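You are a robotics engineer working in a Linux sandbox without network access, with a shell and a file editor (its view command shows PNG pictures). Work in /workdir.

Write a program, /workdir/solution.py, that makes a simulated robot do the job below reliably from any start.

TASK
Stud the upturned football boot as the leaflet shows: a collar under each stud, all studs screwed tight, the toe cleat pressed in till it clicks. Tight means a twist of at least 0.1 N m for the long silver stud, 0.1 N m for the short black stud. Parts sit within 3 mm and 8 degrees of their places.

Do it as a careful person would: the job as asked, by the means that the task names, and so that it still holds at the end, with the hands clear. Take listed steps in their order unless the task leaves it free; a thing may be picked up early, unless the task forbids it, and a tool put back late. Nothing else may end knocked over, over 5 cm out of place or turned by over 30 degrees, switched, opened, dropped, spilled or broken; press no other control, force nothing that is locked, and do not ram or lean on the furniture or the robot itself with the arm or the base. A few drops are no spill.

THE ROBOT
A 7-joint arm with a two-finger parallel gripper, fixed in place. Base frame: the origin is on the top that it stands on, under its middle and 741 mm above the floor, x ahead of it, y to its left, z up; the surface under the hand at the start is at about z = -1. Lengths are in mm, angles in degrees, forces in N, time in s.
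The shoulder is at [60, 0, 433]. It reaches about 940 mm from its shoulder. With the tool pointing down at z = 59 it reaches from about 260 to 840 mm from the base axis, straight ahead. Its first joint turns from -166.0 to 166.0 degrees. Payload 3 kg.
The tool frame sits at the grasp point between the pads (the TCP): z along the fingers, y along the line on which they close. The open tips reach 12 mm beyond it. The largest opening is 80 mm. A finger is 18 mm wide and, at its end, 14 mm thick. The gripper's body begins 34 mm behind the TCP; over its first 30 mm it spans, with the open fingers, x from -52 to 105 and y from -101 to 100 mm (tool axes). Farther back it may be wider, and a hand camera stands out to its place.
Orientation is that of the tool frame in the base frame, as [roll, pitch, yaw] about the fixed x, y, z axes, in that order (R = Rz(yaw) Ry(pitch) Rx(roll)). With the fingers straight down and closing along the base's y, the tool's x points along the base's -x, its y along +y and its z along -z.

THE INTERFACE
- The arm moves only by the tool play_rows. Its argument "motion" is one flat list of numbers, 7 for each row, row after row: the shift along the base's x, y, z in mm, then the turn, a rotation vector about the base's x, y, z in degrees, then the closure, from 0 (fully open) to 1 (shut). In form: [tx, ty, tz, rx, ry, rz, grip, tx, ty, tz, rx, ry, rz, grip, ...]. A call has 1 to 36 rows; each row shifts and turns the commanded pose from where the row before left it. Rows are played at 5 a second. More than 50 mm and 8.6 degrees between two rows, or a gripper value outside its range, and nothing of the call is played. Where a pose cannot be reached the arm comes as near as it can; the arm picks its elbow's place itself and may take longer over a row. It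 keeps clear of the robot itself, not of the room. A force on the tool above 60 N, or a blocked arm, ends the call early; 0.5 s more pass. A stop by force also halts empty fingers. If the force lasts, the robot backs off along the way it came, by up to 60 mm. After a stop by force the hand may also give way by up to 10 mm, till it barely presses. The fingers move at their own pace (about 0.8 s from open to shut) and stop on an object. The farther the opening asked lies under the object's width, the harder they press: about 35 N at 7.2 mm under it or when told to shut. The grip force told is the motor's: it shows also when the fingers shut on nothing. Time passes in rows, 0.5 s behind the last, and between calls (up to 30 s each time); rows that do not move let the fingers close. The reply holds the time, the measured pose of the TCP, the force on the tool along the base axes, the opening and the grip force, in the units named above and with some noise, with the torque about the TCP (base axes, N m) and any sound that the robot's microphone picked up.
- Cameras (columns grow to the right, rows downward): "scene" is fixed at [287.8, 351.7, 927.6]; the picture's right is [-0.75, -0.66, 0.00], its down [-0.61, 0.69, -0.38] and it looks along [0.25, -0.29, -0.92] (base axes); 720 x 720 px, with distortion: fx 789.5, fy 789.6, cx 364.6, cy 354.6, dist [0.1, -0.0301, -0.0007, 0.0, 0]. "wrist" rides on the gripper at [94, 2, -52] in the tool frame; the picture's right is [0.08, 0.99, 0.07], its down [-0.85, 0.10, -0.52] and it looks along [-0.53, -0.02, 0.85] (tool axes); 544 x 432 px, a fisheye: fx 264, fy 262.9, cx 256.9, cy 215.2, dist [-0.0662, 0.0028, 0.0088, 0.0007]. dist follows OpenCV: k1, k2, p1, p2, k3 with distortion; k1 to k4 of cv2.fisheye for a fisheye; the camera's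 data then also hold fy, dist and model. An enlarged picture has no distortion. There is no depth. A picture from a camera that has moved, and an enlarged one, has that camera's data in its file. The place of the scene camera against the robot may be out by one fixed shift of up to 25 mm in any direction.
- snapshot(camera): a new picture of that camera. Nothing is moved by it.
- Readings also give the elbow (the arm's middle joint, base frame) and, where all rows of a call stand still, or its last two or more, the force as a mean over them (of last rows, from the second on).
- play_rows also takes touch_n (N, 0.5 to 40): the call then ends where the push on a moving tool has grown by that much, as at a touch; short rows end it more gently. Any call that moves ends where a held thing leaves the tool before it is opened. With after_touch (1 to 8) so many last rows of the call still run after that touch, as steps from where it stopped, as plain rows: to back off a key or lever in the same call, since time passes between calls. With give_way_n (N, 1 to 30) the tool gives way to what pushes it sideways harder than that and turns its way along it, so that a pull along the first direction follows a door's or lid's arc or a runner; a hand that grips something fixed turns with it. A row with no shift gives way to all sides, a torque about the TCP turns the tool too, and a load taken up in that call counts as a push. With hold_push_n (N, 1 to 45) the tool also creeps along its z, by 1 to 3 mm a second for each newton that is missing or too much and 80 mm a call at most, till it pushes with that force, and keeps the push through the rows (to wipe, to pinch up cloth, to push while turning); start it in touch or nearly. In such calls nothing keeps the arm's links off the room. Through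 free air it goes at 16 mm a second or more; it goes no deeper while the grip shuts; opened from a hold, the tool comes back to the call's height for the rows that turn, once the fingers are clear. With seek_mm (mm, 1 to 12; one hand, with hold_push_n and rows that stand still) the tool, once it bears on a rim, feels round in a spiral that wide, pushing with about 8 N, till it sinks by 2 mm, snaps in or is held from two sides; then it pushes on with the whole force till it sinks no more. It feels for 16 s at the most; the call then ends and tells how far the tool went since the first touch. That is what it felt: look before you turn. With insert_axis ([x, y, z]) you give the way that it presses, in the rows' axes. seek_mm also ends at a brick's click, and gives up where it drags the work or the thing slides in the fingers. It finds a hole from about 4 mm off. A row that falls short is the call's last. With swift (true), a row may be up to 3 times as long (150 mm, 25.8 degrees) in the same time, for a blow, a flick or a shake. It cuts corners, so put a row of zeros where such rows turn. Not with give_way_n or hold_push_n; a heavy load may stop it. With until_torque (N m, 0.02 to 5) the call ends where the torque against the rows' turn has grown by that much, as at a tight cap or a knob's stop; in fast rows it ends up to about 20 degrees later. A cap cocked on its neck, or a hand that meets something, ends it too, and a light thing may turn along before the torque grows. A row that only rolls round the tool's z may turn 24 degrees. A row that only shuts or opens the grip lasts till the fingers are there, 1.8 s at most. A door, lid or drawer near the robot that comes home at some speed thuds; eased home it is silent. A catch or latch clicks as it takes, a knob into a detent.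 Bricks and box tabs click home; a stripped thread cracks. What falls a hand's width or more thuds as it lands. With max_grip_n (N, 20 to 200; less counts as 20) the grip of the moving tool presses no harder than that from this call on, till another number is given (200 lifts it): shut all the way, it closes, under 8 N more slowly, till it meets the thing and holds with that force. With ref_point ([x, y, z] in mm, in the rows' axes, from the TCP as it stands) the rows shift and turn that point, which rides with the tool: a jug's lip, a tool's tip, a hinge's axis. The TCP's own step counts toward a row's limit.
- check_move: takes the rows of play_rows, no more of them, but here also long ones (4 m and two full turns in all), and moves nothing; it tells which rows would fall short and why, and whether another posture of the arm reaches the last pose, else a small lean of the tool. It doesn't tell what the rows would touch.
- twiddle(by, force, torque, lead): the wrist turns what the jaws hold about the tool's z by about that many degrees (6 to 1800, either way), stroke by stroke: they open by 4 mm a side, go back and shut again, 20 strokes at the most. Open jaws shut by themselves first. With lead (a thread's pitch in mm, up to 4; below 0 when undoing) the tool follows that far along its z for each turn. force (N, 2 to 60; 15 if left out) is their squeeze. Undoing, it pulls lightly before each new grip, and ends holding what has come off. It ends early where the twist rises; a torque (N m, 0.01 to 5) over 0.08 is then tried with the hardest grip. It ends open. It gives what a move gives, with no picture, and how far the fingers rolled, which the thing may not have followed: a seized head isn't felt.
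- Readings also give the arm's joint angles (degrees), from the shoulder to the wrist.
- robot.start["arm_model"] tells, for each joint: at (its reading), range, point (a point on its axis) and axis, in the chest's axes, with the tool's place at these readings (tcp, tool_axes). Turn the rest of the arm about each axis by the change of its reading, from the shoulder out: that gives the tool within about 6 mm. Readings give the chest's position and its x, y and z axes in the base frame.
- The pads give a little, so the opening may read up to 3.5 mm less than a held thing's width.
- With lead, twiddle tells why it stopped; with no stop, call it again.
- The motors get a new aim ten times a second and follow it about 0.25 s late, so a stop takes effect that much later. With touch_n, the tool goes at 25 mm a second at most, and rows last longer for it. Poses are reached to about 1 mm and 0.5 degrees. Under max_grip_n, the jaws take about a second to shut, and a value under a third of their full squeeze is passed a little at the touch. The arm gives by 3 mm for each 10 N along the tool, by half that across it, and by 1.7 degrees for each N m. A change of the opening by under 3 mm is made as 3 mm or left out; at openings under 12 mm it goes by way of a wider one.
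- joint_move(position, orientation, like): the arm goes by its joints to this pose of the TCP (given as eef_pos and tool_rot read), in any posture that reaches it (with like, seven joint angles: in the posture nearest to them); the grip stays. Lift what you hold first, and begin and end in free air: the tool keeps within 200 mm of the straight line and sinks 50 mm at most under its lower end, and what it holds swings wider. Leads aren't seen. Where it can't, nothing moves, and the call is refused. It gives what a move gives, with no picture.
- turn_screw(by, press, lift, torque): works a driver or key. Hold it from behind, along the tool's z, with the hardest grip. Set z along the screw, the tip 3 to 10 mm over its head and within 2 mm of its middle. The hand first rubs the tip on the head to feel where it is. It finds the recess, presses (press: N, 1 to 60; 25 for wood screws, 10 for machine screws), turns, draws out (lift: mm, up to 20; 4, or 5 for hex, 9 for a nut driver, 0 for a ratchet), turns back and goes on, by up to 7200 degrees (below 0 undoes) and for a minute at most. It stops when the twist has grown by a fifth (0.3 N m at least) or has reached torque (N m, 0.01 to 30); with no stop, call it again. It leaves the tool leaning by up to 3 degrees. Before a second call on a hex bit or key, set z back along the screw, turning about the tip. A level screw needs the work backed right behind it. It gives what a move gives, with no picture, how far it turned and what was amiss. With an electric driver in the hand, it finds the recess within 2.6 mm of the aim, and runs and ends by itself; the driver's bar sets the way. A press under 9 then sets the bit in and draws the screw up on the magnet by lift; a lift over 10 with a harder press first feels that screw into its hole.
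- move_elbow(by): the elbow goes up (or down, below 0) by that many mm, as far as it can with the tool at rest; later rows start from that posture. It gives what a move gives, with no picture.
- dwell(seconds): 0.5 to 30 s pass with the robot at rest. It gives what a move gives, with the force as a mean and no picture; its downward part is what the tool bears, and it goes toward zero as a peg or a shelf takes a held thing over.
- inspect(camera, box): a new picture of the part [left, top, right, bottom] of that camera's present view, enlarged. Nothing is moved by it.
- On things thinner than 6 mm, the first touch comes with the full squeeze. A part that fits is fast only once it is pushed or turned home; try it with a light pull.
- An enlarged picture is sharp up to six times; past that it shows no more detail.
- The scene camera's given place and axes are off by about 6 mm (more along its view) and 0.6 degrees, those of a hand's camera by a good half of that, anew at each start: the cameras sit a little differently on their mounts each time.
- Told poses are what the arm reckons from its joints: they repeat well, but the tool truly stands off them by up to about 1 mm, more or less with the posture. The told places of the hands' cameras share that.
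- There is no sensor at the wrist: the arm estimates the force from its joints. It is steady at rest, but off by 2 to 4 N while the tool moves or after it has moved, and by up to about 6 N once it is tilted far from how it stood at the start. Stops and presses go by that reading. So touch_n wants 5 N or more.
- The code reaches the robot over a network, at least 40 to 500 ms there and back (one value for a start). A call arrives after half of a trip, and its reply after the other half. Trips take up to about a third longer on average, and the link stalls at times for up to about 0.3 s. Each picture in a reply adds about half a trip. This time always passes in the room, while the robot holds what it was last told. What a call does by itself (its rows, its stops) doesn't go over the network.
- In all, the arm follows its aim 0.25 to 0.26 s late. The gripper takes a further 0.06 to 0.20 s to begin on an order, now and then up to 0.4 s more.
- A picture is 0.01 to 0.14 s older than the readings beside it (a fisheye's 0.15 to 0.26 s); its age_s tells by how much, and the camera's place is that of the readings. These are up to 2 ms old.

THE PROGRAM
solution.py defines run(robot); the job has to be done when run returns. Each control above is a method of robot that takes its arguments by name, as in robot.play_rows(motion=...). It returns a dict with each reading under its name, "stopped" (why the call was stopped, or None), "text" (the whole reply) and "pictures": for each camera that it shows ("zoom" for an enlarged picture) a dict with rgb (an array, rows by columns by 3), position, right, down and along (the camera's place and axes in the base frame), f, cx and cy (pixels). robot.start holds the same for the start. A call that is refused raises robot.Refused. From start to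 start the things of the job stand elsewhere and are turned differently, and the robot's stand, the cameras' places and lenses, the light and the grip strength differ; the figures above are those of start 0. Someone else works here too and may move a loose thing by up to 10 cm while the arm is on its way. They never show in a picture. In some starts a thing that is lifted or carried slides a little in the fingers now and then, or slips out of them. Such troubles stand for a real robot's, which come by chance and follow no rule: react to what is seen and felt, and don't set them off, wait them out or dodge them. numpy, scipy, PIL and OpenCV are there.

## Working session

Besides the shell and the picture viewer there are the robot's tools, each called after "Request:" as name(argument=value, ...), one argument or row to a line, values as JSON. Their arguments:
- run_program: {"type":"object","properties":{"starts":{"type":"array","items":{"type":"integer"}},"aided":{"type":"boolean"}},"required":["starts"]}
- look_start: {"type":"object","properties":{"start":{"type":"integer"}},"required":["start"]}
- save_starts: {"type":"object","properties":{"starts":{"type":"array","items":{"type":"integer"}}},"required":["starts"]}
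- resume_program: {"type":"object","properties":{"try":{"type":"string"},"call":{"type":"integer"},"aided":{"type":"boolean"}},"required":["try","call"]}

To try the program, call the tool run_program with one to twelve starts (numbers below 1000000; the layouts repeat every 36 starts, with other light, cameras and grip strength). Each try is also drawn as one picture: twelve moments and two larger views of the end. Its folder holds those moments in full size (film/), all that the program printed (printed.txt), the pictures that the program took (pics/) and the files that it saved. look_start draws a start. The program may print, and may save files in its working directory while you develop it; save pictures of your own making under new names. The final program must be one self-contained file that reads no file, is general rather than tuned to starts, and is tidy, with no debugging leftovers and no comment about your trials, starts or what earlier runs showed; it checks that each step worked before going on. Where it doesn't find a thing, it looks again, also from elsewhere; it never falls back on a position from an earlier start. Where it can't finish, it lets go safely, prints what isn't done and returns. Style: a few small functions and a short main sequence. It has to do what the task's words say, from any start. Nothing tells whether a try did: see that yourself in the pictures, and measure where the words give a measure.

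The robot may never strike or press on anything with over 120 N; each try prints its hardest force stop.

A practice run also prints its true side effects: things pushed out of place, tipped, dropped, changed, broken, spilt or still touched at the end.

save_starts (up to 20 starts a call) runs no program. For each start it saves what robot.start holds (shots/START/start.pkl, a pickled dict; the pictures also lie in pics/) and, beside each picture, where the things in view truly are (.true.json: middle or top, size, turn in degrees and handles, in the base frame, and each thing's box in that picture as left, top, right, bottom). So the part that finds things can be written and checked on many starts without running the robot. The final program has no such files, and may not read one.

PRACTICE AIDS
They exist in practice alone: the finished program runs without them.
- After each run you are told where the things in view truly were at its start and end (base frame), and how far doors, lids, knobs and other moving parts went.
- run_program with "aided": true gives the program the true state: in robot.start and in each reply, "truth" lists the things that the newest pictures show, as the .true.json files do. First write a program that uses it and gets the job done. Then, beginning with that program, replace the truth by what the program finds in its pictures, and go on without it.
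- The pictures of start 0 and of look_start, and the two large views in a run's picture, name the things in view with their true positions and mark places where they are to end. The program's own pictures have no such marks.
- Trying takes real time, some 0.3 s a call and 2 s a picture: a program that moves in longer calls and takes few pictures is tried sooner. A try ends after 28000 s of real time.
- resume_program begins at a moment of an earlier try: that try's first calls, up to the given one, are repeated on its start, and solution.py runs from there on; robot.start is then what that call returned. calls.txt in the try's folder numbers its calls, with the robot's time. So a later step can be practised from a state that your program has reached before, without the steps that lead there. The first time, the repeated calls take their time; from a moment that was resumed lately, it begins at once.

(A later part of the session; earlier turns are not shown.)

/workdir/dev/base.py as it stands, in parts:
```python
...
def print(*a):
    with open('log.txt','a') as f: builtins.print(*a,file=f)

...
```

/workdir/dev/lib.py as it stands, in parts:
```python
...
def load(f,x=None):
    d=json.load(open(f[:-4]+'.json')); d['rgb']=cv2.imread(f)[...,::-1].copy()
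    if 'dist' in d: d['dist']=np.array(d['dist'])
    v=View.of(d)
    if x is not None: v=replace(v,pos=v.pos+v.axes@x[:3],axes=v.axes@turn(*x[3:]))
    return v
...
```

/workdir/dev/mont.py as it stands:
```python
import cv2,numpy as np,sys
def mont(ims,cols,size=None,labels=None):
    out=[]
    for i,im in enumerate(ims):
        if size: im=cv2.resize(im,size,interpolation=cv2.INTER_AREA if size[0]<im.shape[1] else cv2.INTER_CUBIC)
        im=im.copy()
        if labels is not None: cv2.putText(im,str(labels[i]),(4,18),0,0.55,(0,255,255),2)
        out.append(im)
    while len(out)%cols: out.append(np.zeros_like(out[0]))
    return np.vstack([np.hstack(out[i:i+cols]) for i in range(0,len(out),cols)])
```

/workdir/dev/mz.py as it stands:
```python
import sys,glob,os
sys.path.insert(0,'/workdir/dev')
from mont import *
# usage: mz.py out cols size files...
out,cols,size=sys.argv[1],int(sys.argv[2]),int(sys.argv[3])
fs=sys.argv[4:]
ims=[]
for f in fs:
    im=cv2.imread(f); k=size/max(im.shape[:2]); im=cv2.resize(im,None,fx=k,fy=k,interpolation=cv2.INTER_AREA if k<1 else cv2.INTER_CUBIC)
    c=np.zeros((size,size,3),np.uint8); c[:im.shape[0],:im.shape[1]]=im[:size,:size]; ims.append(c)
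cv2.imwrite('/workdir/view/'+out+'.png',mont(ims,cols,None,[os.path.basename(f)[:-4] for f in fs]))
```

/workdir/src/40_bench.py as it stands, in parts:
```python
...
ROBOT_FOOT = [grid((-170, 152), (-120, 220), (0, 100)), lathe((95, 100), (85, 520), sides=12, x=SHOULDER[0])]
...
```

```bash
cd /workdir && sed -n '/#640 /,/#980 /p' runs/028_start7/log.txt | grep -v -E '^  #' | sed "s/ s [01]\.[0-9]*//" | cut -c1-200; ls runs/028_start7/*.png | sed -n '20,60p' | tr '\n' ' '
```

```text
offer orange collar 0 before [-0.33 -0.07  7.63] after [ 0.47 -0.28  0.13] sunk 6.13
===== check_flat orange collar [26, -26.70, 0] 0
misplacement <orange collar [220.25 252.49 129.  ] yaw 0.0 tilt 0.0 sc 0.89> 0.22
===== fit_part orange collar [76, -29.30, 0] 0
make_room [-21.43 -17.25   0.  ] False
relocate <boot [233.31 280.56 129.  ] yaw -88.8 tilt 0.0 sc 0.62> [0.33 1.5  0.  ]
board <board [276.41 273.03 129.  ] yaw -89.0 tilt 0.0 sc 0.57> [ 0.79 -0.1  -0.  ]
make_room [-41.28  12.79   0.  ] False
relocate <boot [242.66 281.69 129.  ] yaw -86.1 tilt 0.0 sc 0.71> [-0.56 -3.2   0.  ]
board <board [276.53 273.56 129.  ] yaw -89.0 tilt 0.0 sc 0.62> [ 0.29  0.02 -0.  ]
make_room [-21.74 -10.12   0.  ] False
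relocate <boot [233.14 280.24 129.  ] yaw -86.4 tilt 0.0 sc 0.67> [0.37 0.21 0.  ]
board <board [278.16 268.33 129.  ] yaw -88.2 tilt 0.0 sc 0.40> [ 5.16  1.45 -0.  ]
make_room [-41.27  14.65   0.  ] False
relocate <boot [245.91 280.89 129.  ] yaw -83.6 tilt 0.0 sc 0.69> [ 0.21 -1.85  0.  ]
board <board [276.58 273.14 129.  ] yaw -89.0 tilt 0.0 sc 0.64> [-4.49 -1.33  0.  ]
make_room [ -2.58 -14.3    0.  ] False
relocate <boot [233.41 279.35 129.  ] yaw -82.6 tilt 0.0 sc 0.71> [0.54 1.39 0.  ]
board <board [276.51 273.42 129.  ] yaw -89.0 tilt 0.0 sc 0.55> [-0.26 -0.06  0.  ]
plan <orange collar [431.93 444.15   3.82] yaw 1.1 tilt 180.0 sc 0.91> heading -97.50 pitch -15.00 slant 165.00 room 4.73
seen <orange collar [429.71 444.42   0.08] yaw 118.1 tilt 24.2 sc 0.54> [-128.64  201.19 -115.72]
make_room leeway
plan <orange collar [442.28 678.06   5.6 ] yaw 21.7 tilt 59.7 sc 0.47> heading -158.80 pitch 30.00 slant -29.41 room 18.77
seen <orange collar [446.07 667.93   4.63] yaw 91.1 tilt 51.6 sc 0.04> [-331.06  244.07 -112.66]
TROUBLE the orange collar is not where it was
===== fit_part orange collar [76, -29.30, 0] 1
relocate <boot [233.66 281.99 129.  ] yaw -81.7 tilt 0.0 sc 0.58> [-2.02  0.47  0.  ]
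make_room [-44.66 -10.78   0.  ] True
relocate <boot [256.27 283.4  129.  ] yaw -79.9 tilt 0.0 sc 0.74> [ 1.42 -6.44  0.  ]
board <board [276.77 273.43 129.  ] yaw -89.0 tilt 0.0 sc 0.68> [-0.27  0.18  0.  ]
make_room [-45.05  -9.05   0.  ] True
relocate <boot [266.49 284.77 129.  ] yaw -77.9 tilt 0.0 sc 0.74> [ 0.7  -6.11  0.  ]
board <board [276.82 273.51 129.  ] yaw -89.0 tilt 0.0 sc 0.67> [-0.34  0.23  0.  ]
TROUBLE there is no room to take the orange collar
===== fit_part orange collar [76, -29.30, 0] 2
relocate <boot [267.2  286.93 129.  ] yaw -76.4 tilt 0.0 sc 0.52> [-1.26  0.96  0.  ]
survey silver stud 0.45 t180 [526. 470.   8.]; black stud 0.49 t61 [263. -12.  17.]; black stud 0.52 t85 [311.  48.  32.]; black stud 0.61 t100 [344.  60.  32.]; black stud 0.62 t0 [338.  13.  27.]; c
make_room [ -0.89 -21.9    0.  ] False
relocate <boot [247.64 280.   129.  ] yaw -75.7 tilt 0.0 sc 0.66> [1.82 1.33 0.  ]
board <board [276.67 273.81 129.  ] yaw -89.0 tilt 0.0 sc 0.64> [-0.62  0.09  0.  ]
plan <orange collar [432.19 444.44   3.82] yaw 2.0 tilt 180.0 sc 0.97> heading -105.00 pitch -15.00 slant 165.00 room 6.87
seen <orange collar [429.71 444.7    0.11] yaw 88.0 tilt 24.4 sc 0.54> [-105.46  202.6  -115.7 ]
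set_down heading -105.00 pitch -15.00 slant -39.31
seen <orange collar [223.89 309.88 137.75] yaw -0.8 tilt 180.0 sc 0.86> [-32.36 -14.65   4.1 ]
plan <orange collar [223.89 309.88 137.75] yaw -0.8 tilt 180.0 sc 0.86> heading 67.50 pitch 65.00 slant -115.00 room 8.63
seen <orange collar [223.61 309.82 137.75] yaw 0.4 tilt 180.0 sc 0.96> [-32.37 -14.91   4.1 ]
set_down heading 45.00 pitch 45.00 slant -114.90
seen <orange collar [224.51 309.02 137.75] yaw 1.0 tilt 180.0 sc 0.87> [-31.45 -14.29   4.1 ]
plan <orange collar [224.51 309.02 137.75] yaw 1.0 tilt 180.0 sc 0.87> heading 67.50 pitch 65.00 slant -115.00 room 8.00
seen <orange collar [223.92 308.89 137.75] yaw 1.4 tilt 180.0 sc 0.97> [-31.47 -14.85   4.1 ]
set_down heading -60.00 pitch 45.00 slant -115.20
seen <orange collar [223.43 308.97 137.75] yaw -1.7 tilt 180.0 sc 0.87> [-31.65 -15.27   4.1 ]
plan <orange collar [223.43 308.97 137.75] yaw -1.7 tilt 180.0 sc 0.87> heading 67.50 pitch 65.00 slant -115.00 room 9.08
seen <orange collar [223.15 309.43 137.75] yaw 1.1 tilt 180.0 sc 0.96> [-32.12 -15.41   4.1 ]
set_down heading -105.00 pitch 40.00 slant -114.90
seen <orange collar [224.97 310.02 137.75] yaw 1.6 tilt 180.0 sc 0.84> [-32.24 -13.65   4.1 ]
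plan <orange collar [224.97 310.02 137.75] yaw 1.6 tilt 180.0 sc 0.84> heading 67.50 pitch 65.00 slant -115.00 room 7.54
seen <orange collar [224.61 310.09 137.75] yaw -1.2 tilt 180.0 sc 0.95> [-32.39 -13.95   4.1 ]
set_down heading -135.00 pitch 45.00 slant -114.90
seen <orange collar [224.32 310.83 137.75] yaw 2.5 tilt 180.0 sc 0.84> [-33.11 -14.05   4.1 ]
plan <orange collar [224.32 310.83 137.75] yaw 2.5 tilt 180.0 sc 0.84> heading 67.50 pitch 65.00 slant -115.00 room 8.20
seen <orange collar [224.1  310.66 137.75] yaw -0.0 tilt 180.0 sc 0.95> [-33.01 -14.28   4.1 ]
set_down heading -30.00 pitch 35.00 slant -114.80
seen <orange collar [221.41 310.93 137.75] yaw -2.3 tilt 180.0 sc 0.86> [-33.87 -16.63   4.1 ]
TROUBLE no good hold on the orange collar is found
===== fit_part orange collar [76, -29.30, 0] 3
runs/028_start7/f0277_seen.png runs/028_start7/f0366_seen.png runs/028_start7/f0387_seen.png runs/028_start7/f0390_seen.png runs/028_start7/f0395_seen.png runs/028_start7/f0518_seen.png runs/028_start7/f0541_held.png runs/028_start7/f0543_site.png runs/028_start7/f0567_done.png runs/028_start7/f0571_seen.png runs/028_start7/f0584_held.png runs/028_start7/f0586_site.png runs/028_start7/f0593_done.png runs/028_start7/f0596_seen.png runs/028_start7/f0607_held.png runs/028_start7/f0609_site.png runs/028_start7/f0617_done.png runs/028_start7/f0620_seen.png runs/028_start7/f0633_held.png runs/028_start7/f0635_site.png runs/028_start7/f0645_done.png runs/028_start7/f0726_seen.png runs/028_start7/f0731_seen.png runs/028_start7/f0806_seen.png runs/028_start7/f0824_seen.png runs/028_start7/f0837_seen.png runs/028_start7/f0855_seen.png runs/028_start7/f0866_seen.png runs/028_start7/f0884_seen.png runs/028_start7/f0897_seen.png runs/028_start7/f0916_seen.png runs/028_start7/f0927_seen.png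 runs/028_start7/f0946_seen.png runs/028_start7/f0959_seen.png runs/028_start7/f0978_seen.png runs/028_start7/f0993_seen.png runs/028_start7/f1017_seen.png runs/028_start7/f1040_seen.png runs/028_start7/f1064_seen.png runs/028_start7/f1089_seen.png runs/028_start7/f1102_seen.png 
```

```bash
cd /workdir && python3 dev/mz.py a 4 300 runs/028_start7/f0726_seen.png runs/028_start7/f0806_seen.png runs/028_start7/f0824_seen.png runs/028_start7/f0837_seen.png; cat dev/lib.py dev/t_ex.py dev/x7.py dev/t_lay.py
```

```text
import sys,glob,json,pickle,os
sys.path.insert(0,'/workdir/dev')
from mont import mont
import types
M=types.ModuleType('sol'); sys.modules['sol']=M
exec(compile(''.join(open(f).read() for f in sorted(glob.glob('/workdir/src/*.py'))),'sol','exec'),M.__dict__)
globals().update({k:v for k,v in M.__dict__.items() if not k.startswith('__')})
np.set_printoptions(precision=2,suppress=True,linewidth=170)
def load(f,x=None):
    d=json.load(open(f[:-4]+'.json')); d['rgb']=cv2.imread(f)[...,::-1].copy()
    if 'dist' in d: d['dist']=np.array(d['dist'])
    v=View.of(d)
    if x is not None: v=replace(v,pos=v.pos+v.axes@x[:3],axes=v.axes@turn(*x[3:]))
    return v
def draw(view,things,half=20,px=400,screens=(),gain=1.0,mid=None,above=False):
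    p=view.patch(things[0].p if mid is None else mid,half,2*half/px,above); im=(255*(np.nan_to_num(p.rgb)/255)**(1/gain)).astype('u1')[:px,:px,::-1].copy()
    for t in things:
        for u in t.edges(p,screens)[1]: cv2.circle(im,tuple((u*4).round().astype(int)),3,(0,255,0),-1,cv2.LINE_AA,2)
    return cv2.resize(im,(px,px))
def things(T,key):
    if isinstance(T,dict): T=T['things']
    return [t for t in T if key in t['name']]
def unplain(o):
    if isinstance(o,dict) and 'focal' in o: return View(o['rgb'] if o['rgb'].ndim==3 else cv2.imdecode(o['rgb'],1),o['pos'],o['axes'],o['focal'],o['centre'],o.get('fisheye',o.get('dist')))
    if isinstance(o,dict) and 'kind' in o and 'R' in o: return Thing(**o)
    if isinstance(o,list): return [unplain(x) for x in o]
    if isinstance(o,dict): return {k:unplain(x) for k,x in o.items()}
    return o
def kept(f): return unplain(pickle.load(open(f,'rb')))
h=open('/workdir/dev/hook.py').read(); exec(h[h.index('def _fmt'):h.index('def note')])
def note(*a): print(*map(_fmt,a))
M.note=note
def plane(v,T,xs,ys,k,g=10):
    X,Y=np.meshgrid(np.arange(*xs,1/k),np.arange(ys[1],ys[0],-1/k))
    im=sample(v.rgb,v.project(T.world(np.stack([X,Y,0*X],-1))))[...,::-1].copy()
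    for a in range(*xs,g): im[::3,int((a-xs[0])*k)]=(0,200,0) if a%50 else (0,0,255)
    for a in range(ys[0]+g,ys[1],g): im[int((ys[1]-a)*k),::3]=(0,200,0) if a%50 else (0,0,255)
    return im
class Rb:
    n=0
    def check_move(s,**k): s.n+=1; return {}
def world_of(f):
    D=kept(f); st=int(f.split('start')[1].split('/')[0]); r=Rb(); r.start=pickle.load(open(f'/workdir/shots/{st%36}/start.pkl','rb')); arm=Arm(r); arm.mount=D.pop('mount')
    b=Bench(**{k:v for k,v in D.items() if k in Bench.__dataclass_fields__})
    if not isinstance(b.home,Thing): b.home=replace(b.boot,p=b.home)
    return arm,b
def why(arm,bench,p,n=6):
    ob=bench.obstacles(p.middle); rows=[]
    for (hd,c),pi in itertools.product(grasp_headings(p,bench),range(-25,56,5)):
        h,sl=hand_on(p,tool_axes(hd,pi))
        if in_reach(h):
            f=finger_room(h,width(p,h)+PLAY,ob); b=body_room(arm,h,ob)
            rows.append((min(f+4,b),round(wrap(hd-bearing(bench.boot.R[:,0]))),pi,round(f,1),round(b,1),round(sl,1),int(np.argmin([outside(o,h.world(arm.skin)).min() for o in ob]))))
    return [r[1:] for r in sorted(rows)[::-1][:n]]
from lib import *
import time
ims=[]
for f in sys.argv[1:]:
    D=kept(f); d=os.path.dirname(f); n=int(os.path.basename(f)[1:5])
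    bs=[b for b in glob.glob(d+'/bench*.pkl')+glob.glob(d+'/state*.pkl') if int(__import__('re').findall(r'\d+',b)[-1])<=n]
    arm,bench=world_of(max(bs,key=lambda b:int(__import__('re').findall(r'\d+',b)[-1]))); t=D['things'][0]; v=D['view']
    mid=t.middle if t.score>.25 or t.p[2]<100 else bench.boot.world([-30,-8,6]); t0=time.time()
    p=examine(v,bench,t.kind,mid,14); note(f[-30:],p,time.time()-t0); ims.append(draw(v,[p],20,240))
cv2.imwrite('/workdir/view/a.png',mont(ims,6,None,['']*len(ims)))
from lib import *
import time
def top(arm,bench,p,n=3):
    ob=bench.obstacles(p.middle); rows=[]
    for c,h,g in grasps(bench,p):
        if in_reach(h):
            f=finger_room(h,g,ob); b=body_room(arm,h,ob); hd,pi=attitude(h)
            rows.append((min(f+4,b),"h%d p%d f%.1f b%.1f o%d"%(wrap(hd-bearing(bench.boot.R[:,0])),round(pi),f,b,np.argmin([outside(o,h.world(arm.skin)).min() for o in ob]))))
    return [r[1] for r in sorted(rows)[::-1][:n]]
if __name__=='__main__':
    arm,bench=world_of('/workdir/runs/020_start7/bench53.pkl')
    print('shoulder',bench.boot.local(SHOULDER)*bench.boot.scale,bench.boot.scale)
    for i,p in enumerate(bench.loose):
        if 'stud' in p.kind:
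            print(i,p.kind,(bench.boot.local(p.middle)*p.scale).round(),round(to_polar(p)[1]),round(wrap(bearing(p.R[:,2])-bearing(bench.boot.R[:,0]))))
            for sh in [(0,0),(-40,0),(-40,25),(-40,-42),(-65,0)]:
                place=bench.home+bench.board.R@[*sh,0]; m=replace(bench,boot=replace(bench.boot,p=place))
                print('   ',sh,bool(next_push(bench,place)[0]),m.boot_has_room(),top(arm,m,p))
    arm,bench=world_of('/workdir/runs/020_start20/bench57.pkl')
    for p in bench.loose:
        if p.kind=='blue collar' and p.tilt>10: print(top(arm,bench,p,5))
    arm,bench=world_of(glob.glob('/workdir/runs/020_start22/state03*')[0])
    print([(p.kind[:3],*(bench.boot.local(p.middle)*p.scale).round()[:2].tolist()) for p in bench.loose])
    for p in bench.loose:
        if 'stud' in p.kind: print(p.kind,round(to_polar(p)[1]),top(arm,bench,p,5))
from lib import *
import time
arm,bench=world_of(sys.argv[1]); s=bench.boot.scale; yaw=bearing(bench.boot.R[:,0])
def d(h,p): return f"h{wrap(attitude(h)[0]-yaw):.0f} p{attitude(h)[1]:.0f} slant {slant(p,h):.0f} room {body_room(arm,h,bench.obstacles(p.middle)):.0f} pad {h.local(p.world(GRIP_HEIGHT[family(p)]*UP)).round(1)}"
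for kind,tilt,done in(("orange collar",180,7),("blue collar",180,0)):
    bench.done=done; t0=time.time()
    p=Thing(kind,bench.board.world([-100,-200,0]),turn(0,0,yaw+30)@turn(tilt,0,0),s); p=raised(p,bench.floors()[0][1]-foot(p))
    for i in range(4):
        h=plan_grasp(arm,bench,p); print(kind,'tilt',round(p.tilt),'take',d(h,p))
        arm.reply=dict(arm.reply,eef_pos=h.p,tool_rot=Rotation.from_matrix(h.R).as_euler('xyz',True)); arm.aim=h; arm.holds(p)
        if fit_to_place(p,h): plan_placing(arm,bench,seat(bench.boot,*STEPS[done])); break
        h=cheapest(arm,layings(arm,bench),bench.obstacles(bench.boot.world(WAIST)))
        arm.reply=dict(arm.reply,eef_pos=h.p,tool_rot=Rotation.from_matrix(h.R).as_euler('xyz',True)); arm.aim=h; p=arm.held
        print('   lay',d(h,p),'tilt',round(p.tilt),'drop',(foot(p,True)-bench.boot.p[2]).round(1))
        t=(0 if p.tilt<70 else 180) if 'collar' in kind else 90
        p=replace(p,R=turn(0,0,bearing(p.R[:,2])+90)@turn(t,0,0)); p=raised(p,bench.boot.p[2]-foot(p))
    print('  cpu',round(time.time()-t0,1),arm.robot.n)
```

View /workdir/view/a.png

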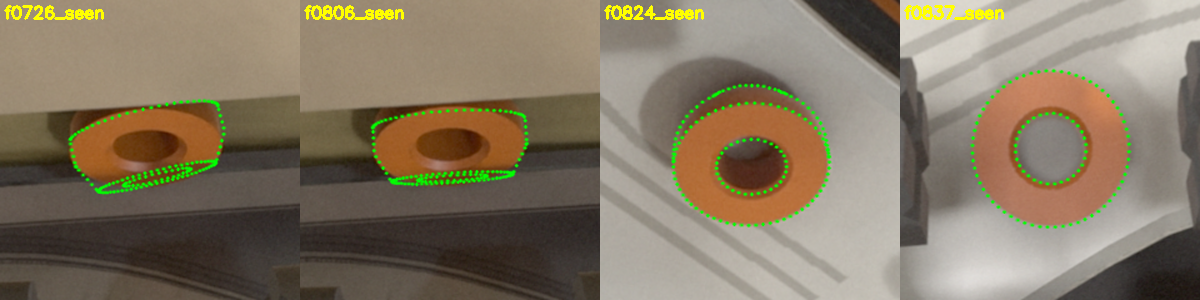

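```bash
cd /workdir && cat src/10_view.py
```

```text
# ---------------------------------------------------------------- pictures

@dataclass
class View:
    """A picture with its camera.  The columns of `axes` are right, down and along."""
    rgb: np.ndarray
    pos: np.ndarray
    axes: np.ndarray
    focal: np.ndarray
    centre: np.ndarray
    fisheye: np.ndarray = None

    @classmethod
    def of(cls, pic):
        axes = Rotation.from_matrix(np.c_[pic["right"], pic["down"], pic["along"]]).as_matrix()
        return cls(pic["rgb"], np.array(pic["position"], float), axes,
                   np.array([pic["f"], pic.get("fy", pic["f"])]), np.array([pic["cx"], pic["cy"]]), pic.get("dist"))

    def project(self, points):
        q = (points - self.pos) @ self.axes
        if self.fisheye is None:
            return self.centre + self.focal * q[..., :2] / np.maximum(q[..., 2:], 1.0)
        t = np.arctan2(np.hypot(q[..., :1], q[..., 1:2]), q[..., 2:])
        return self.centre + self.focal * unit(q[..., :2]) * t * np.polyval([*self.fisheye[::-1], 1], t * t)

    def at_height(self, point, z):
        """The point at height z on the line of sight through `point`."""
        return self.pos + (point - self.pos) * (z - self.pos[2]) / (point[2] - self.pos[2])

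    def patch(self, middle, half, mm, from_above=False):
        """The view round a point, free of distortion, at `mm` a pixel; NaN where nothing is seen."""
        along = -UP if from_above else unit(middle - self.pos)
        right = np.array([1.0, 0, 0]) if from_above else unit(np.cross(self.axes[:, 1], along))
        axes = np.c_[right, np.cross(along, right), along]
        n = int(half / mm)
        steps = np.arange(-n, n + 1) * mm
        uv = self.project(middle + steps[None, :, None] * axes[:, 0] + steps[:, None, None] * axes[:, 1])
        shrink = np.linalg.norm(uv[n, n + 1] - uv[n, n])
        source = cv2.GaussianBlur(self.rgb.astype(np.float32), (0, 0), float(np.clip(0.35 * shrink, 0.3, 4)))
        rgb = cv2.remap(source, uv.astype(np.float32), None, cv2.INTER_LINEAR, borderValue=[np.nan] * 3)
        q = (middle - self.pos) @ axes
        return View(rgb, self.pos, axes, np.full(2, q[2] / mm), n - q[:2] / mm)

    def gradients(self, blur):
        shade = cv2.GaussianBlur(np.log(self.rgb + 12), (0, 0), blur)
        return [np.nan_to_num(g) for g in np.gradient(shade, axis=(1, 0))]

    def edge_field(self, blur, faint=0.03):
        """Edge directions as vectors of doubled angle, of length 1 on any clear edge."""
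        gx, gy = self.gradients(blur)
        return doubled(gx, gy).sum(2) / ((gx * gx + gy * gy).sum(2, keepdims=True) + np.float32(faint ** 2))


def doubled(x, y):
    return np.stack([x * x - y * y, 2 * x * y], -1)


def sample(image, uv):
    return cv2.remap(image, uv.astype(np.float32), None, cv2.INTER_LINEAR)


# ---------------------------------------------------------------- edge models

def ring(radius, z, sides=32, x=0.0, y=0.0):
    a = np.arange(sides) * 2 * np.pi / sides
    return np.c_[x + radius * np.cos(a), y + radius * np.sin(a), np.full(sides, z)]


def lathe(*profile, **where):
    return np.vstack([ring(radius, z, **where) for radius, z in profile])


def planes_of(corners):
    return np.unique(ConvexHull(corners).equations.round(5), axis=0)


def outside(planes, points):
    """How far points lie outside a convex solid."""
    return (points @ planes[:, :3].T + planes[:, 3]).max(-1)


def hidden_by(planes, points, eye):
    """Which points a convex solid, given by its planes, hides from the eye."""
    rate = (eye - points) @ planes[:, :3].T + 1e-9
    t = -(points @ planes[:, :3].T + planes[:, 3] + 0.15) / rate
    return np.where(rate < 0, t, 0).max(-1) < np.where(rate > 0, t, 1).min(-1)


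class Shape:
    """Edges of convex solids, and flat loops (points, +1 or -1 for the side that they show to)."""

    def __init__(self, solids, loops=(), step=1.0, inner=0.7):
        self.inner = inner
        self.corners = np.vstack([*solids, *(loop for loop, _ in loops)])
        self.radius = np.linalg.norm(self.corners, axis=1).max()
        self.solids, lines = [], []
        for solid in solids:
            hull = ConvexHull(solid)
            self.solids.append(planes_of(solid))
            normals = hull.equations[:, :3]
            for i, k in np.argwhere(hull.neighbors > np.arange(len(normals))[:, None]):
                n, m = normals[i], normals[hull.neighbors[i, k]]
                if n @ m < 0.9999:
                    lines.append((*solid[np.delete(hull.simplices[i], k)], n, m, n @ m < 0.7))
        for loop, side in loops:
            lines += [(a, b, UP * side, UP * side, True) for a, b in zip(loop, np.roll(loop, 1, 0))]
        rows = []
        for a, b, n, m, sharp in lines:
            count = max(1, round(np.linalg.norm(b - a) / step))
            rows += [(a + (b - a) * (i + 0.5) / count, (b - a) / count, n, m, sharp) for i in range(count)]
        self.points, self.runs, self.left, self.right, self.sharp = map(np.array, zip(*rows))


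@dataclass
class Thing:
    kind: str
    p: np.ndarray
    R: np.ndarray
    scale: float
    score: float = 0.0

    def world(self, points):
        return self.p + self.scale * np.asarray(points) @ self.R.T

    def local(self, points):
        return (points - self.p) @ self.R / self.scale

    @property
    def middle(self):
        return self.world([0, 0, 4])

    @property
    def tilt(self):
        return float(np.degrees(np.arccos(np.clip(self.R[2, 2], -1, 1))))

    def edges(self, view, screens=()):
        """Visible edge samples: places, pixels, normals in the picture and weights."""
        shape, eye = SHAPES[self.kind], self.local(view.pos)
        a, b = [((eye - shape.points) * n).sum(1) > 0 for n in (shape.left, shape.right)]
        seen = np.flatnonzero((a ^ b) | (a & shape.sharp))
        for planes in shape.solids:
            seen = seen[~hidden_by(planes, shape.points[seen], eye)]
        for planes in screens:
            seen = seen[~hidden_by(planes, self.world(shape.points[seen]), view.pos)]
        points = self.world(shape.points[seen])
        uv = view.project(points)
        run = view.project(self.world(shape.points[seen] + shape.runs[seen])) - uv
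        sight = unit(shape.points[seen] - eye)
        aside = shape.points[seen] + 40 * sight + [[[0.6]], [[-0.6]]] * unit(np.cross(shape.runs[seen], sight))
        inner = np.all(sum(hidden_by(planes, aside, eye) for planes in shape.solids), axis=0)
        return points, uv, unit(run[:, ::-1] * [1, -1]), np.hypot(*run.T) * np.where(inner, shape.inner, 1.0)


def best(things):
    return max(things, key=lambda thing: thing.score)


def slide(patch, field, thing, screens=()):
    """Shift a thing across a patch to where its edges match the edge field best."""
    _, uv, normal, weight = thing.edges(patch, screens)
    if len(uv) < 6 or np.ptp(uv, axis=0).max() > len(field) - 3:
        return replace(thing, score=0.0)
    corner = np.floor(uv.min(0))
    u, v = (uv - corner).round().astype(int).T
    template = np.zeros((v.max() + 1, u.max() + 1, 2), np.float32)
    np.add.at(template, (v, u), doubled(*normal.T) * weight[:, None] / weight.sum())
    _, score, _, place = cv2.minMaxLoc(cv2.matchTemplate(field, template, cv2.TM_CCORR))
    mm = (thing.p - patch.pos) @ patch.axes[:, 2] / patch.focal[0]
    return replace(thing, p=thing.p + patch.axes[:, :2] @ (place - corner) * mm, score=score)


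def match(view, guesses, reach, mm, screens=()):
    """Look for a thing within `reach` of some guesses; gives them shifted, the best first."""
    radius = SHAPES[guesses[0].kind].radius * guesses[0].scale
    perspective = 1 + 0.4 * min(1, radius / np.linalg.norm(guesses[0].p - view.pos))
    patch = view.patch(guesses[0].p, radius * perspective + reach, mm)
    field = patch.edge_field(1.1)
    found = [(slide(patch, field, guess, screens), guess.p[2]) for guess in guesses]
    return sorted((replace(t, p=view.at_height(t.p, z)) for t, z in found), key=lambda t: -t.score)


def refine(view, thing, freedom, mm, screens=()):
    """Fit a thing's edges to the picture.  Each row of `freedom` is a shift and a turn that it may make."""
    patch = view.patch(thing.p, SHAPES[thing.kind].radius * thing.scale * 1.2 + 16 * mm, mm)
    gx, gy = patch.gradients(0.9)
    offsets = np.arange(-8, 8.1, 0.25)
    start, x = thing, np.zeros(len(freedom))
    for width in (5, 4, 3, 2.5, 2, 2, 2):
        points, uv, normal, weight = thing.edges(patch, screens)
        if len(uv) < 6:
            return replace(thing, score=0.0)
        line = uv[:, None] + offsets[:, None] * normal[:, None]
        across = sample(gx, line) * normal[:, :1, None] + sample(gy, line) * normal[:, 1:, None]
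        strength = np.linalg.norm(across, axis=2)
        peaks = (strength == ndimage.maximum_filter1d(strength, 7)) * strength ** 2 / (strength ** 2 + 0.03 ** 2)
        peaks *= np.exp(-0.5 * (offsets / width) ** 2)
        miss = offsets[peaks.argmax(1)]
        trust = weight * mm * peaks.max(1) / (1 + (2.5 * miss / width) ** 2)
        moves = freedom[:, None, :3] + np.cross(np.radians(freedom[:, None, 3:]), points - thing.p)
        slope = ((patch.project(points + 0.01 * moves) - uv) * normal).sum(2) * 100
        x += np.linalg.solve(slope * trust @ slope.T + np.eye(len(x)), slope @ (trust * miss) - x)
        thing = replace(start, p=start.p + x @ freedom[:, :3], R=turn(*x @ freedom[:, 3:]) @ start.R)
    return replace(thing, score=agreement(patch.edge_field(1.4, 0.01), uv, normal, weight))


def agreement(field, uv, normal, weight):
    """The share of a model's edges that the picture bears out, in the direction where that is least."""
    met = (sample(field, uv[None])[0] * doubled(*normal.T)).sum(1)
    spread = normal.T * weight
    return float(np.linalg.eigvals(np.linalg.solve(spread @ normal + np.eye(2), spread * met @ normal)).real.min())


def freedom(shift, turns, axes=np.eye(3)):
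    """How far a fit may shift along and turn about each of three axes."""
    return np.diag([*shift, *turns]) @ np.kron(np.eye(2), axes.T)
```

```bash
cd /workdir && for s in 17 12; do sed -n '/===== fit_part cleat/,$p' runs/028_start$s/log.txt | grep -v -E '^  #' | sed "s/ s [01]\.[0-9]*//" | cut -c1-200 | head -34; echo; done; grep -h "offer cleat" runs/028*/log.txt
```

```text
===== fit_part cleat [112.20, -4, 0] 0
plan <cleat [ 635.54 -133.34   17.63] yaw 88.9 tilt 0.0 sc 0.96> heading 88.13 pitch 45.00 slant 45.00 room 4.06
seen <cleat [ 634.7  -133.42   17.63] yaw 88.9 tilt 0.0 sc 0.91> [-212.22  -24.67  -94.5 ]
set_down heading -105.00 pitch -30.00 slant 50.10
seen <cleat [ 449.29 -149.19  131.78] yaw -160.2 tilt 90.4 sc 0.40> [-31.52 -15.67  12.72]
seen <cleat [ 452.52 -138.17  129.11] yaw -104.8 tilt 59.1 sc 0.51> [-33.69 -19.06  12.2 ]
plan <cleat [ 452.52 -138.17  129.11] yaw -104.8 tilt 59.1 sc 0.51> heading 74.37 pitch -15.00 slant 44.11 room 23.51
seen <cleat [ 451.19 -142.94  129.1 ] yaw 76.9 tilt 59.0 sc 0.55> [-34.08 -21.07  12.2 ]
plan <cleat [ 451.19 -142.94  129.1 ] yaw 76.9 tilt 59.0 sc 0.55> heading 76.32 pitch 50.00 slant -8.97 room 20.13
seen <cleat [ 449.39 -147.8   131.64] yaw 110.1 tilt 88.9 sc 0.47> [-32.45 -16.89  12.69]
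TROUBLE the cleat is not where it was
===== fit_part cleat [112.20, -4, 0] 1
relocate <boot [ 415.81 -162.77  118.7 ] yaw 179.7 tilt 0.0 sc 0.56> [1.47 1.14 0.  ]
survey cleat 0.46 t59 [ 239. -213.   25.]; orange collar 0.47 t180 [  25. -266.   -4.]; blue collar 0.48 t57 [ 824. -289.    3.]; cleat 0.49 t0 [ 171. -188.   22.];
plan <cleat [ 238.59 -209.63   23.3 ] yaw 0.5 tilt 58.7 sc 0.46> heading 86.26 pitch -25.00 slant 33.45 room 12.40
seen <cleat [ 265.26 -138.68    3.78] yaw 73.8 tilt 0.0 sc 0.25> [ 147.19  -22.4  -108.  ]
TROUBLE the cleat is not where it was
===== fit_part cleat [112.20, -4, 0] 2
relocate <boot [ 416.55 -162.98  118.7 ] yaw 179.8 tilt 0.0 sc 0.55> [-0.41  0.26  0.  ]
make_room [-23.03  -1.    -0.  ] False
relocate <boot [ 442.65 -161.52  118.7 ] yaw 178.9 tilt 0.0 sc 0.58> [-3.44 -1.62  0.  ]
board <board [ 409.58 -218.91  118.7 ] yaw 179.7 tilt 0.0 sc 0.35> [6.99 1.9  0.  ]
plan <cleat [ 163.89 -193.21   17.63] yaw -0.8 tilt 0.0 sc 0.49> heading 0.20 pitch 30.00 slant 30.00 room 6.59
seen <cleat [ 185.58 -172.2    30.66] yaw 113.3 tilt 89.2 sc 0.37> [254.08  15.07 -85.75]
TROUBLE the cleat is not where it was
===== fit_part cleat [112.20, -4, 0] 3
relocate <boot [ 444.02 -161.59  118.7 ] yaw 179.6 tilt 0.0 sc 0.52> [-1.56  0.04  0.  ]
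survey cleat 0.47 t0 [ 626. -136.   22.]; cleat 0.47 t0 [ 237. -277.   22.]; blue collar 0.47 t61 [ 792. -270.    4.];
plan <cleat [ 236.95 -277.49   17.63] yaw -0.9 tilt 0.0 sc 0.47> heading 0.13 pitch 5.00 slant 5.00 room 30.02
seen <cleat [ 225.98 -276.36   17.63] yaw -1.0 tilt 0.0 sc 0.42> [209.47 115.67 -94.5 ]
TROUBLE the cleat is not where it was
===== fit_part cleat [112.20, -4, 0] 4
relocate <boot [ 444.79 -161.74  118.7 ] yaw 179.9 tilt 0.0 sc 0.44> [-1.75  0.18  0.  ]
relocate <boot [ 443.75 -161.18  118.7 ] yaw 177.7 tilt 0.0 sc 0.50> [-0.73 -0.35  0.  ]

===== fit_part cleat [112.20, -4, 0] 0
plan <cleat [696.45 -20.71  21.31] yaw 94.7 tilt 0.0 sc 0.96> heading 90.71 pitch 55.00 slant 55.00 room 6.71
seen <cleat [696.71 -20.91  21.31] yaw 94.4 tilt 0.0 sc 0.66> [-215.65  -24.29  -94.5 ]
set_down heading -105.00 pitch -35.00 slant 54.90
seen <cleat [514.36 -47.18 122.79] yaw -149.2 tilt 55.5 sc 0.27> [-27.53 -13.32   6.82]
seen <cleat [516.42 -46.18 130.69] yaw 66.1 tilt 89.3 sc 0.53> [-32.3  -15.13  12.63]
plan <cleat [516.42 -46.18 130.69] yaw 66.1 tilt 89.3 sc 0.53> heading 74.35 pitch 65.00 slant -24.34 room 10.68
seen <cleat [517.07 -46.29 130.96] yaw -103.9 tilt 91.5 sc 0.45> [-33.09 -14.92  12.75]
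TROUBLE the cleat is not where it was
===== fit_part cleat [112.20, -4, 0] 1
relocate <boot [485.31 -60.1  118.3 ] yaw -176.1 tilt 0.0 sc 0.66> [1.28 0.65 0.  ]
survey blue collar 0.45 t53 [ 878. -234.    7.]; cleat 0.54 t43 [698.  -5.  32.];
plan <cleat [695.26  -4.89  29.15] yaw 0.8 tilt 43.5 sc 0.54> heading -1.99 pitch 25.00 slant -18.46 room 25.45
seen <cleat [700.04 -11.86  21.31] yaw 92.5 tilt 0.0 sc 0.54> [-220.55  -34.27  -94.5 ]
plan <cleat [700.04 -11.86  21.31] yaw 92.5 tilt 0.0 sc 0.54> heading 88.64 pitch 45.00 slant 45.00 room 13.66
seen <cleat [678.21   2.06  21.31] yaw 87.5 tilt 0.0 sc 0.33> [-199.38  -49.86  -94.5 ]
TROUBLE the cleat is not where it was
===== fit_part cleat [112.20, -4, 0] 2
relocate <boot [485.99 -59.71 118.3 ] yaw -176.1 tilt 0.0 sc 0.68> [-0.4  -0.32  0.  ]
survey cleat 0.46 t59 [ 840. -166.    4.]; orange collar 0.50 t130 [ 102. -187.    6.]; blue collar 0.50 t133 [359. -22.  25.]; cleat 0.51 t57 [ 321. -120.   28.];
plan <cleat [ 320.97 -116.56   26.2 ] yaw 3.7 tilt 57.3 sc 0.51> heading 83.66 pitch -30.00 slant 27.02 room 16.28
seen <cleat [311.83 -54.76  12.75] yaw -17.7 tilt 61.0 sc 0.09> [ 177.13  -13.66 -105.25]
TROUBLE the cleat is not where it was
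===== fit_part cleat [112.20, -4, 0] 3
relocate <boot [487.94 -59.58 118.3 ] yaw -174.7 tilt 0.0 sc 0.55> [-2.3   0.04  0.  ]
plan <cleat [ 843.41 -164.98    2.12] yaw -72.1 tilt 58.6 sc 0.46> heading 7.25 pitch -20.00 slant 38.56 room 11.24
seen <cleat [ 852.39 -151.18    0.67] yaw -45.1 tilt 58.3 sc 0.30> [-356.66  130.26 -117.37]
TROUBLE the cleat is not where it was
===== fit_part cleat [112.20, -4, 0] 4
relocate <boot [485.3  -60.01 118.3 ] yaw -176.1 tilt 0.0 sc 0.65> [3.07 0.56 0.  ]
survey black stud 0.46 t54 [ 934. -215.    5.]; blue collar 0.46 t59 [ 873. -143.    8.]; blue collar 0.48 t24 [ 616. -114.   24.]; cleat 0.50 t93 [517. -43. 131.];
plan <cleat [516.57 -46.89 131.25] yaw -90.0 tilt 93.0 sc 0.50> heading -104.96 pitch -60.00 slant 33.05 room 7.60
seen <cleat [ 500.17 -118.5   122.75] yaw 178.9 tilt 54.4 sc -0.01> [-10.87  57.16   6.84]
TROUBLE the cleat is not where it was

offer cleat 0 before [ 0.02 -0.1   8.66] after [-0.61  0.44  0.76] sunk 6.75
offer cleat 0 before [0.19 0.16 9.61] after [ 0.   -0.01 -0.89] sunk 9.09
offer cleat 0 before [ 0.03  0.18 11.03] after [ 0.11 -0.13  7.33] sunk 0.99
offer cleat 0.80 before [ 0.64  0.33 11.03] after [ 0.41 -0.15  0.63] sunk 7.69
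offer cleat 0 before [-0.27  0.07 10.82] after [-0.36 -0.04  0.72] sunk 7.83
offer cleat 0 before [-0.17 -0.16 10.  ] after [-0.89  0.15  6.59] sunk 1.31
offer cleat 0.80 before [ 0.74 -0.09 10.83] after [ 0.01 -0.2   8.92] sunk -1.02
offer cleat -0.80 before [-0.77 -0.15  8.7 ] after [-0.71  0.01  1.31] sunk 6.59
offer cleat 0 before [ 0.21  0.03 11.11] after [-0.2  -0.07  0.71] sunk 7.86
```

```bash
cd /workdir && python3 dev/mz.py a 4 300 $(ls runs/028_start17/f06[1-4]*_seen.png | tail -5) $(ls runs/028_start12/f06[4-6]*_seen.png | tail -3)
```

```text
(no output)
```

View /workdir/view/a.png

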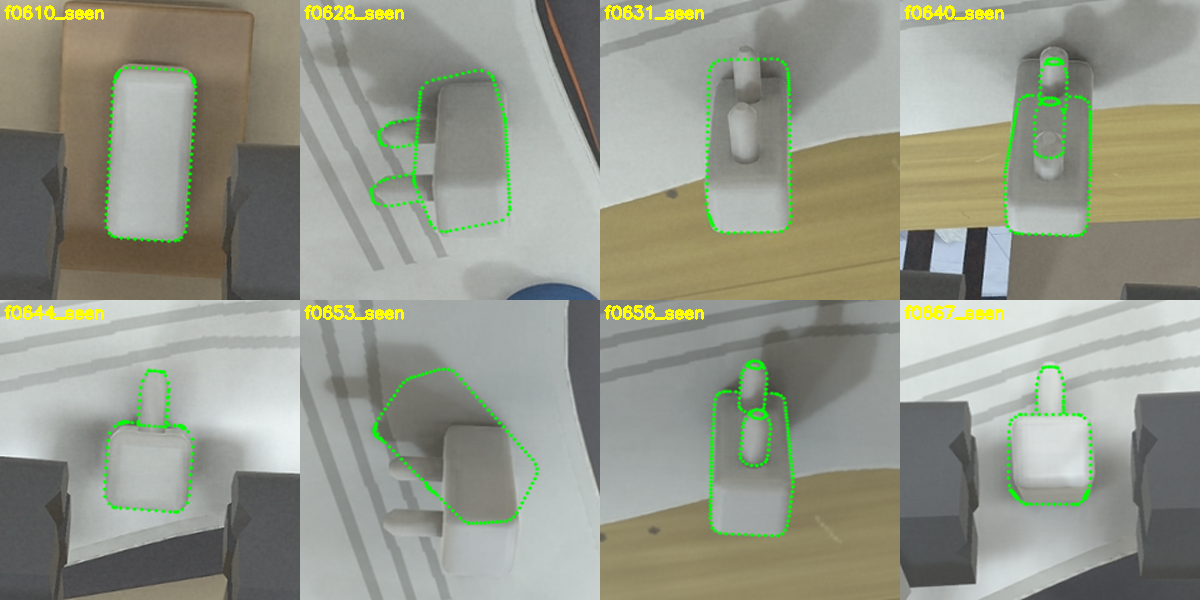

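```bash
cd /workdir && grep -v -E '^  #' runs/028_start9/log.txt | sed "s/ s [01]\.[0-9]*//" | cut -c1-600 | sed -n '1,6p'; grep -v -E '^  #' runs/028_start9/log.txt | sed "s/ s [01]\.[0-9]*//" | cut -c1-250 | sed -n '/fit_part orange collar \[26, -26/,$p' | head -40; ls runs/028_start9/film
```

```text
calib 55 [-2.47  1.35  2.16  0.12 -0.1   0.27] <boot [522.75 265.23 110.12] yaw -1.7 tilt 0.0 sc 0.83>
calib 55 [-2.4   0.84  2.7   0.1  -0.12  0.27] <boot [522.78 265.27 109.3 ] yaw -1.7 tilt 0.0 sc 0.83>
<board [522.74 262.89 109.3 ] yaw -1.5 tilt 0.0 sc 0.62> <leaflet [511.41 442.22  -7.53] yaw -1.8 tilt 0.0 s 1.0000 sc 0.80>
===== fit_part blue collar [-90, 20, 0] 0
survey silver stud 0.58 t0 [740. 260.  20.]; silver stud 0.81 t180 [695. 218.  28.]; black stud 0.81 t0 [742. 303.  20.]; black stud 0.82 t0 [698. 304.  20.]; cleat 0.84 t0 [324. 189.  20.]; black stud 0.85 t0 [739. 216.  20.]; black stud 0.86 t0 [697. 261.  20.]; orange collar 0.92 t0 [320. 382.   8.]; orange collar 0.97 t0 [123. 243.  -4.]; blue collar 0.97 t0 [418. 418.  -4.]; orange collar 0.97 t0 [590. 356.   8.]; blue collar 0.98 t0 [286. 355.   8.]; orange collar 0.98 t0 [309. 290.   8.];
plan <blue collar [285.56 355.17   3.77] yaw -0.4 tilt 0.0 sc 0.98> heading -127.50 pitch 0.00 slant 0.00 room 27.35
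===== fit_part orange collar [26, -26.70, 0] 0
plan <orange collar [590.32 356.85   3.77] yaw 1.5 tilt 0.0 sc 0.81> heading 112.50 pitch 0.00 slant 0.00 room 12.31
seen <orange collar [590.74 356.75   3.77] yaw 0.0 tilt 0.0 sc 0.92> [  69.52  130.56 -108.  ]
placing 150.00 0.40 0.33
gauge <orange collar [493.47 230.63 109.44] yaw 37.9 tilt 0.8 sc 0.76> in hand [ 1.15  0.12 12.27] was [ 0.84 -0.3  12.83] slant -0.27 0.40
sight <insert [545.65 210.15 109.3 ] yaw 88.1 tilt 0.0 sc 0.76> [0.37 0.28 0.  ] slid 0.10 0.68
offer orange collar 0 before [-0.13  0.04  7.63] after [-0.28 -0.29  0.33] sunk 5.14
===== check_flat orange collar [26, -26.70, 0] 0
misplacement <orange collar [545.85 210.26 109.3 ] yaw 89.6 tilt 0.0 sc 0.89> 0.22
===== fit_part orange collar [76, -29.30, 0] 0
make_room leeway
TROUBLE there is no room to take the orange collar
===== fit_part orange collar [76, -29.30, 0] 1
relocate <boot [520.19 235.63 109.3 ] yaw -1.8 tilt 0.0 sc 0.57> [-1.83 -0.5   0.  ]
survey cleat 0.48 t47 [321. 209.  27.]; cleat 0.72 t57 [322. 191.  28.]; silver stud 0.87 t0 [740. 303.  20.]; silver stud 0.88 t0 [696. 261.  20.]; silver stud 0.88 t0 [739. 217.  20.]; silver stud 0.89 t0 [697. 304.  20.]; orange collar 0.96 t0 [12
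TROUBLE there is no room to take the orange collar
===== fit_part orange collar [76, -29.30, 0] 2
relocate <boot [520.64 235.29 109.3 ] yaw -1.8 tilt 0.0 sc 0.57> [ 0.43 -0.6   0.  ]
survey orange collar 0.45 t135 [940. 294.   1.]; orange collar 0.47 t124 [132. 444.   2.]; blue collar 0.52 t121 [-48. 320.   2.]; black stud 0.87 t0 [741. 303.  20.]; silver stud 0.87 t0 [697. 304.  20.]; black stud 0.88 t0 [696. 261.  20.]; silver 
plan <orange collar [130.19 446.13   3.69] yaw 32.9 tilt 124.1 sc 0.47> heading -54.69 pitch -20.00 slant 104.13 room 20.17
seen <orange collar [141.65 410.5    0.87] yaw 178.4 tilt 52.2 sc 0.16> [-407.64  176.48 -112.63]
TROUBLE the orange collar is not where it was
===== fit_part orange collar [76, -29.30, 0] 3
relocate <boot [520.05 235.4  109.3 ] yaw -1.8 tilt 0.0 sc 0.59> [-0.49 -0.23  0.  ]
TROUBLE there is no room to take the orange collar
===== fit_part orange collar [76, -29.30, 0] 4
relocate <boot [520.04 235.42 109.3 ] yaw -1.8 tilt 0.0 sc 0.58> [-0.17 -0.4   0.  ]
TROUBLE there is no room to take the orange collar
===== fit_part orange collar [76, -29.30, 0] 5
relocate <boot [521.79 236.15 109.3 ] yaw -3.1 tilt 0.0 sc 0.56> [1.68 0.51 0.  ]
survey orange collar 0.46 t58 [944. 290.   3.]; orange collar 0.56 t122 [973. 278.   2.]; cleat 0.83 t0 [324. 189.  20.]; silver stud 0.87 t0 [738. 216.  20.]; silver stud 0.89 t0 [696. 261.  20.]; silver stud 0.91 t0 [740. 303.  20.]; silver stud 0.
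TROUBLE there is no room to take the orange collar
===== fit_part orange collar [76, -29.30, 0] 6
relocate <boot [520.52 235.4  109.3 ] yaw -1.8 tilt 0.0 sc 0.51> [-1.29 -0.51  0.  ]
TROUBLE there is no room to take the orange collar
===== fit_part orange collar [76, -29.30, 0] 7
relocate <boot [520.51 235.35 109.3 ] yaw -1.8 tilt 0.0 sc 0.60> [ 0.16 -0.35  0.  ]
TROUBLE there is no room to take the orange collar
===== fit_part orange collar [76, -29.30, 0] 8
relocate <boot [520.06 235.47 109.3 ] yaw -1.8 tilt 0.0 sc 0.58> [-0.31 -0.35  0.  ]
00_0s.png
01_37s.png
02_81s.png
03_197s.png
04_272s.png
05_496s.png
06_802s.png
07_1135s.png
08_1646s.png
09_1949s.png
10_2328s.png
11_2690s.png
```

View /workdir/runs/028_start9/film.png

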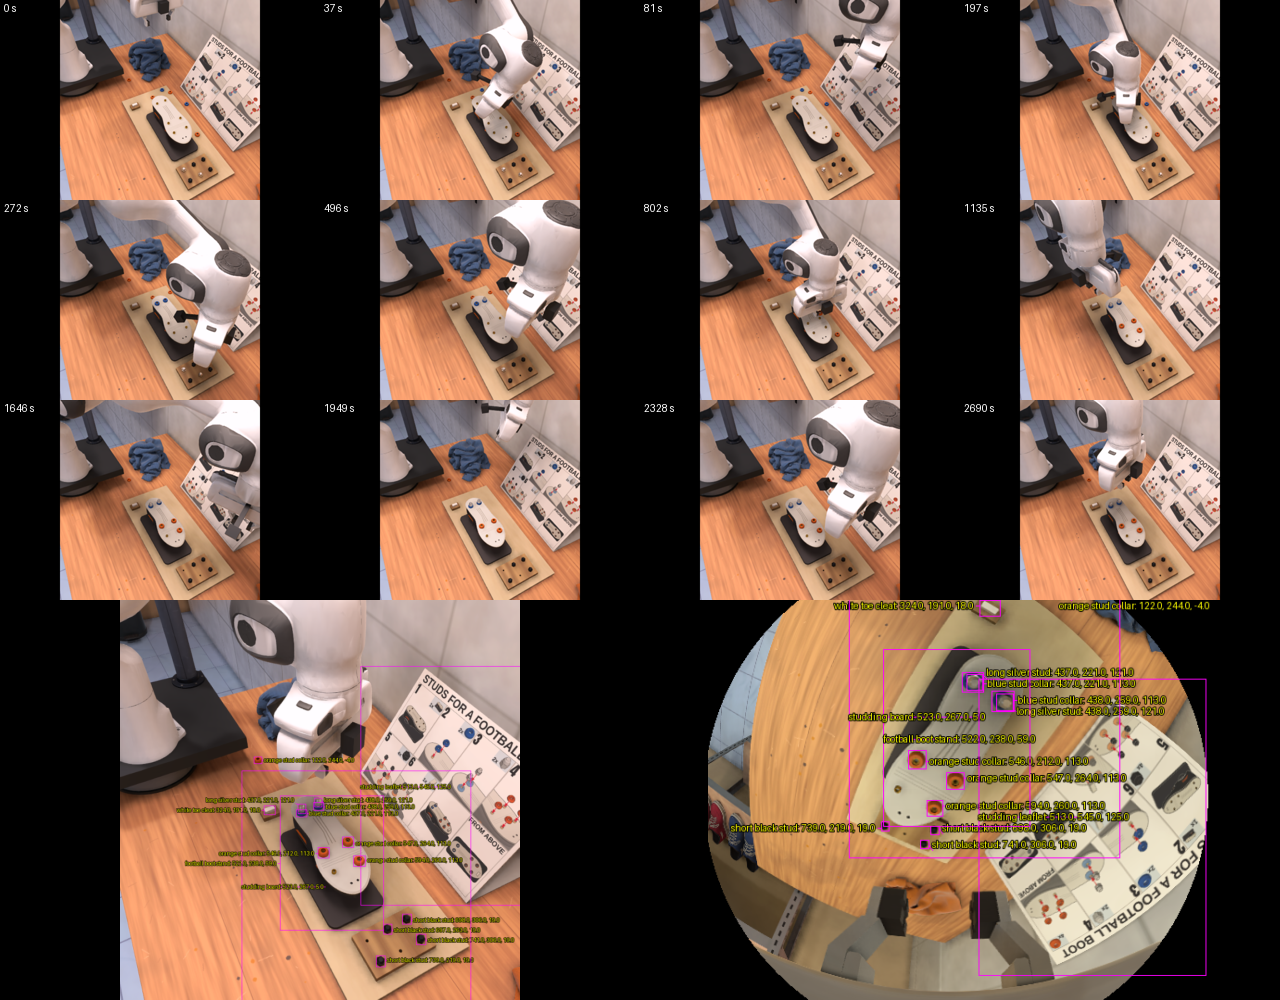

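```bash
cd /workdir && cat > dev/foot.py <<'E'
from lib import *
ims=[]
for st in (9,0,7,22):
    S=pickle.load(open(f'/workdir/shots/{st}/start.pkl','rb'))['pictures']['scene']
    im=S['rgb'][...,::-1].copy(); R=np.c_[S['right'],S['down'],S['along']]; K=np.array([[S['f'],0,S['cx']],[0,S.get('fy',S['f']),S['cy']],[0,0,1]])
    im=(255*(im/255)**(1/1.6)).astype('u1')
    def pr(P): return cv2.projectPoints((P-S['position'])@R,np.zeros(3),np.zeros(3),K,np.array(S['dist'],float))[0][:,0]
    B=ROBOT_FOOT[0]
    for a,b in itertools.combinations(B,2):
        if (a!=b).sum()==1:
            for u in pr(np.linspace(a,b,30)): cv2.circle(im,tuple(int(x) for x in u),1,(0,255,0),-1)
    ims.append(im); print(S['position'])
cv2.imwrite('/workdir/view/a.png',np.vstack([np.hstack(ims[:2]),np.hstack(ims[2:])]))
E
cd dev && python3 foot.py
```

```text
[957.7 -20.4 747.9]
[287.8 351.7 927.6]
[  28.6  393.2 1006.3]
[1093.  -146.7 1121.8]
```

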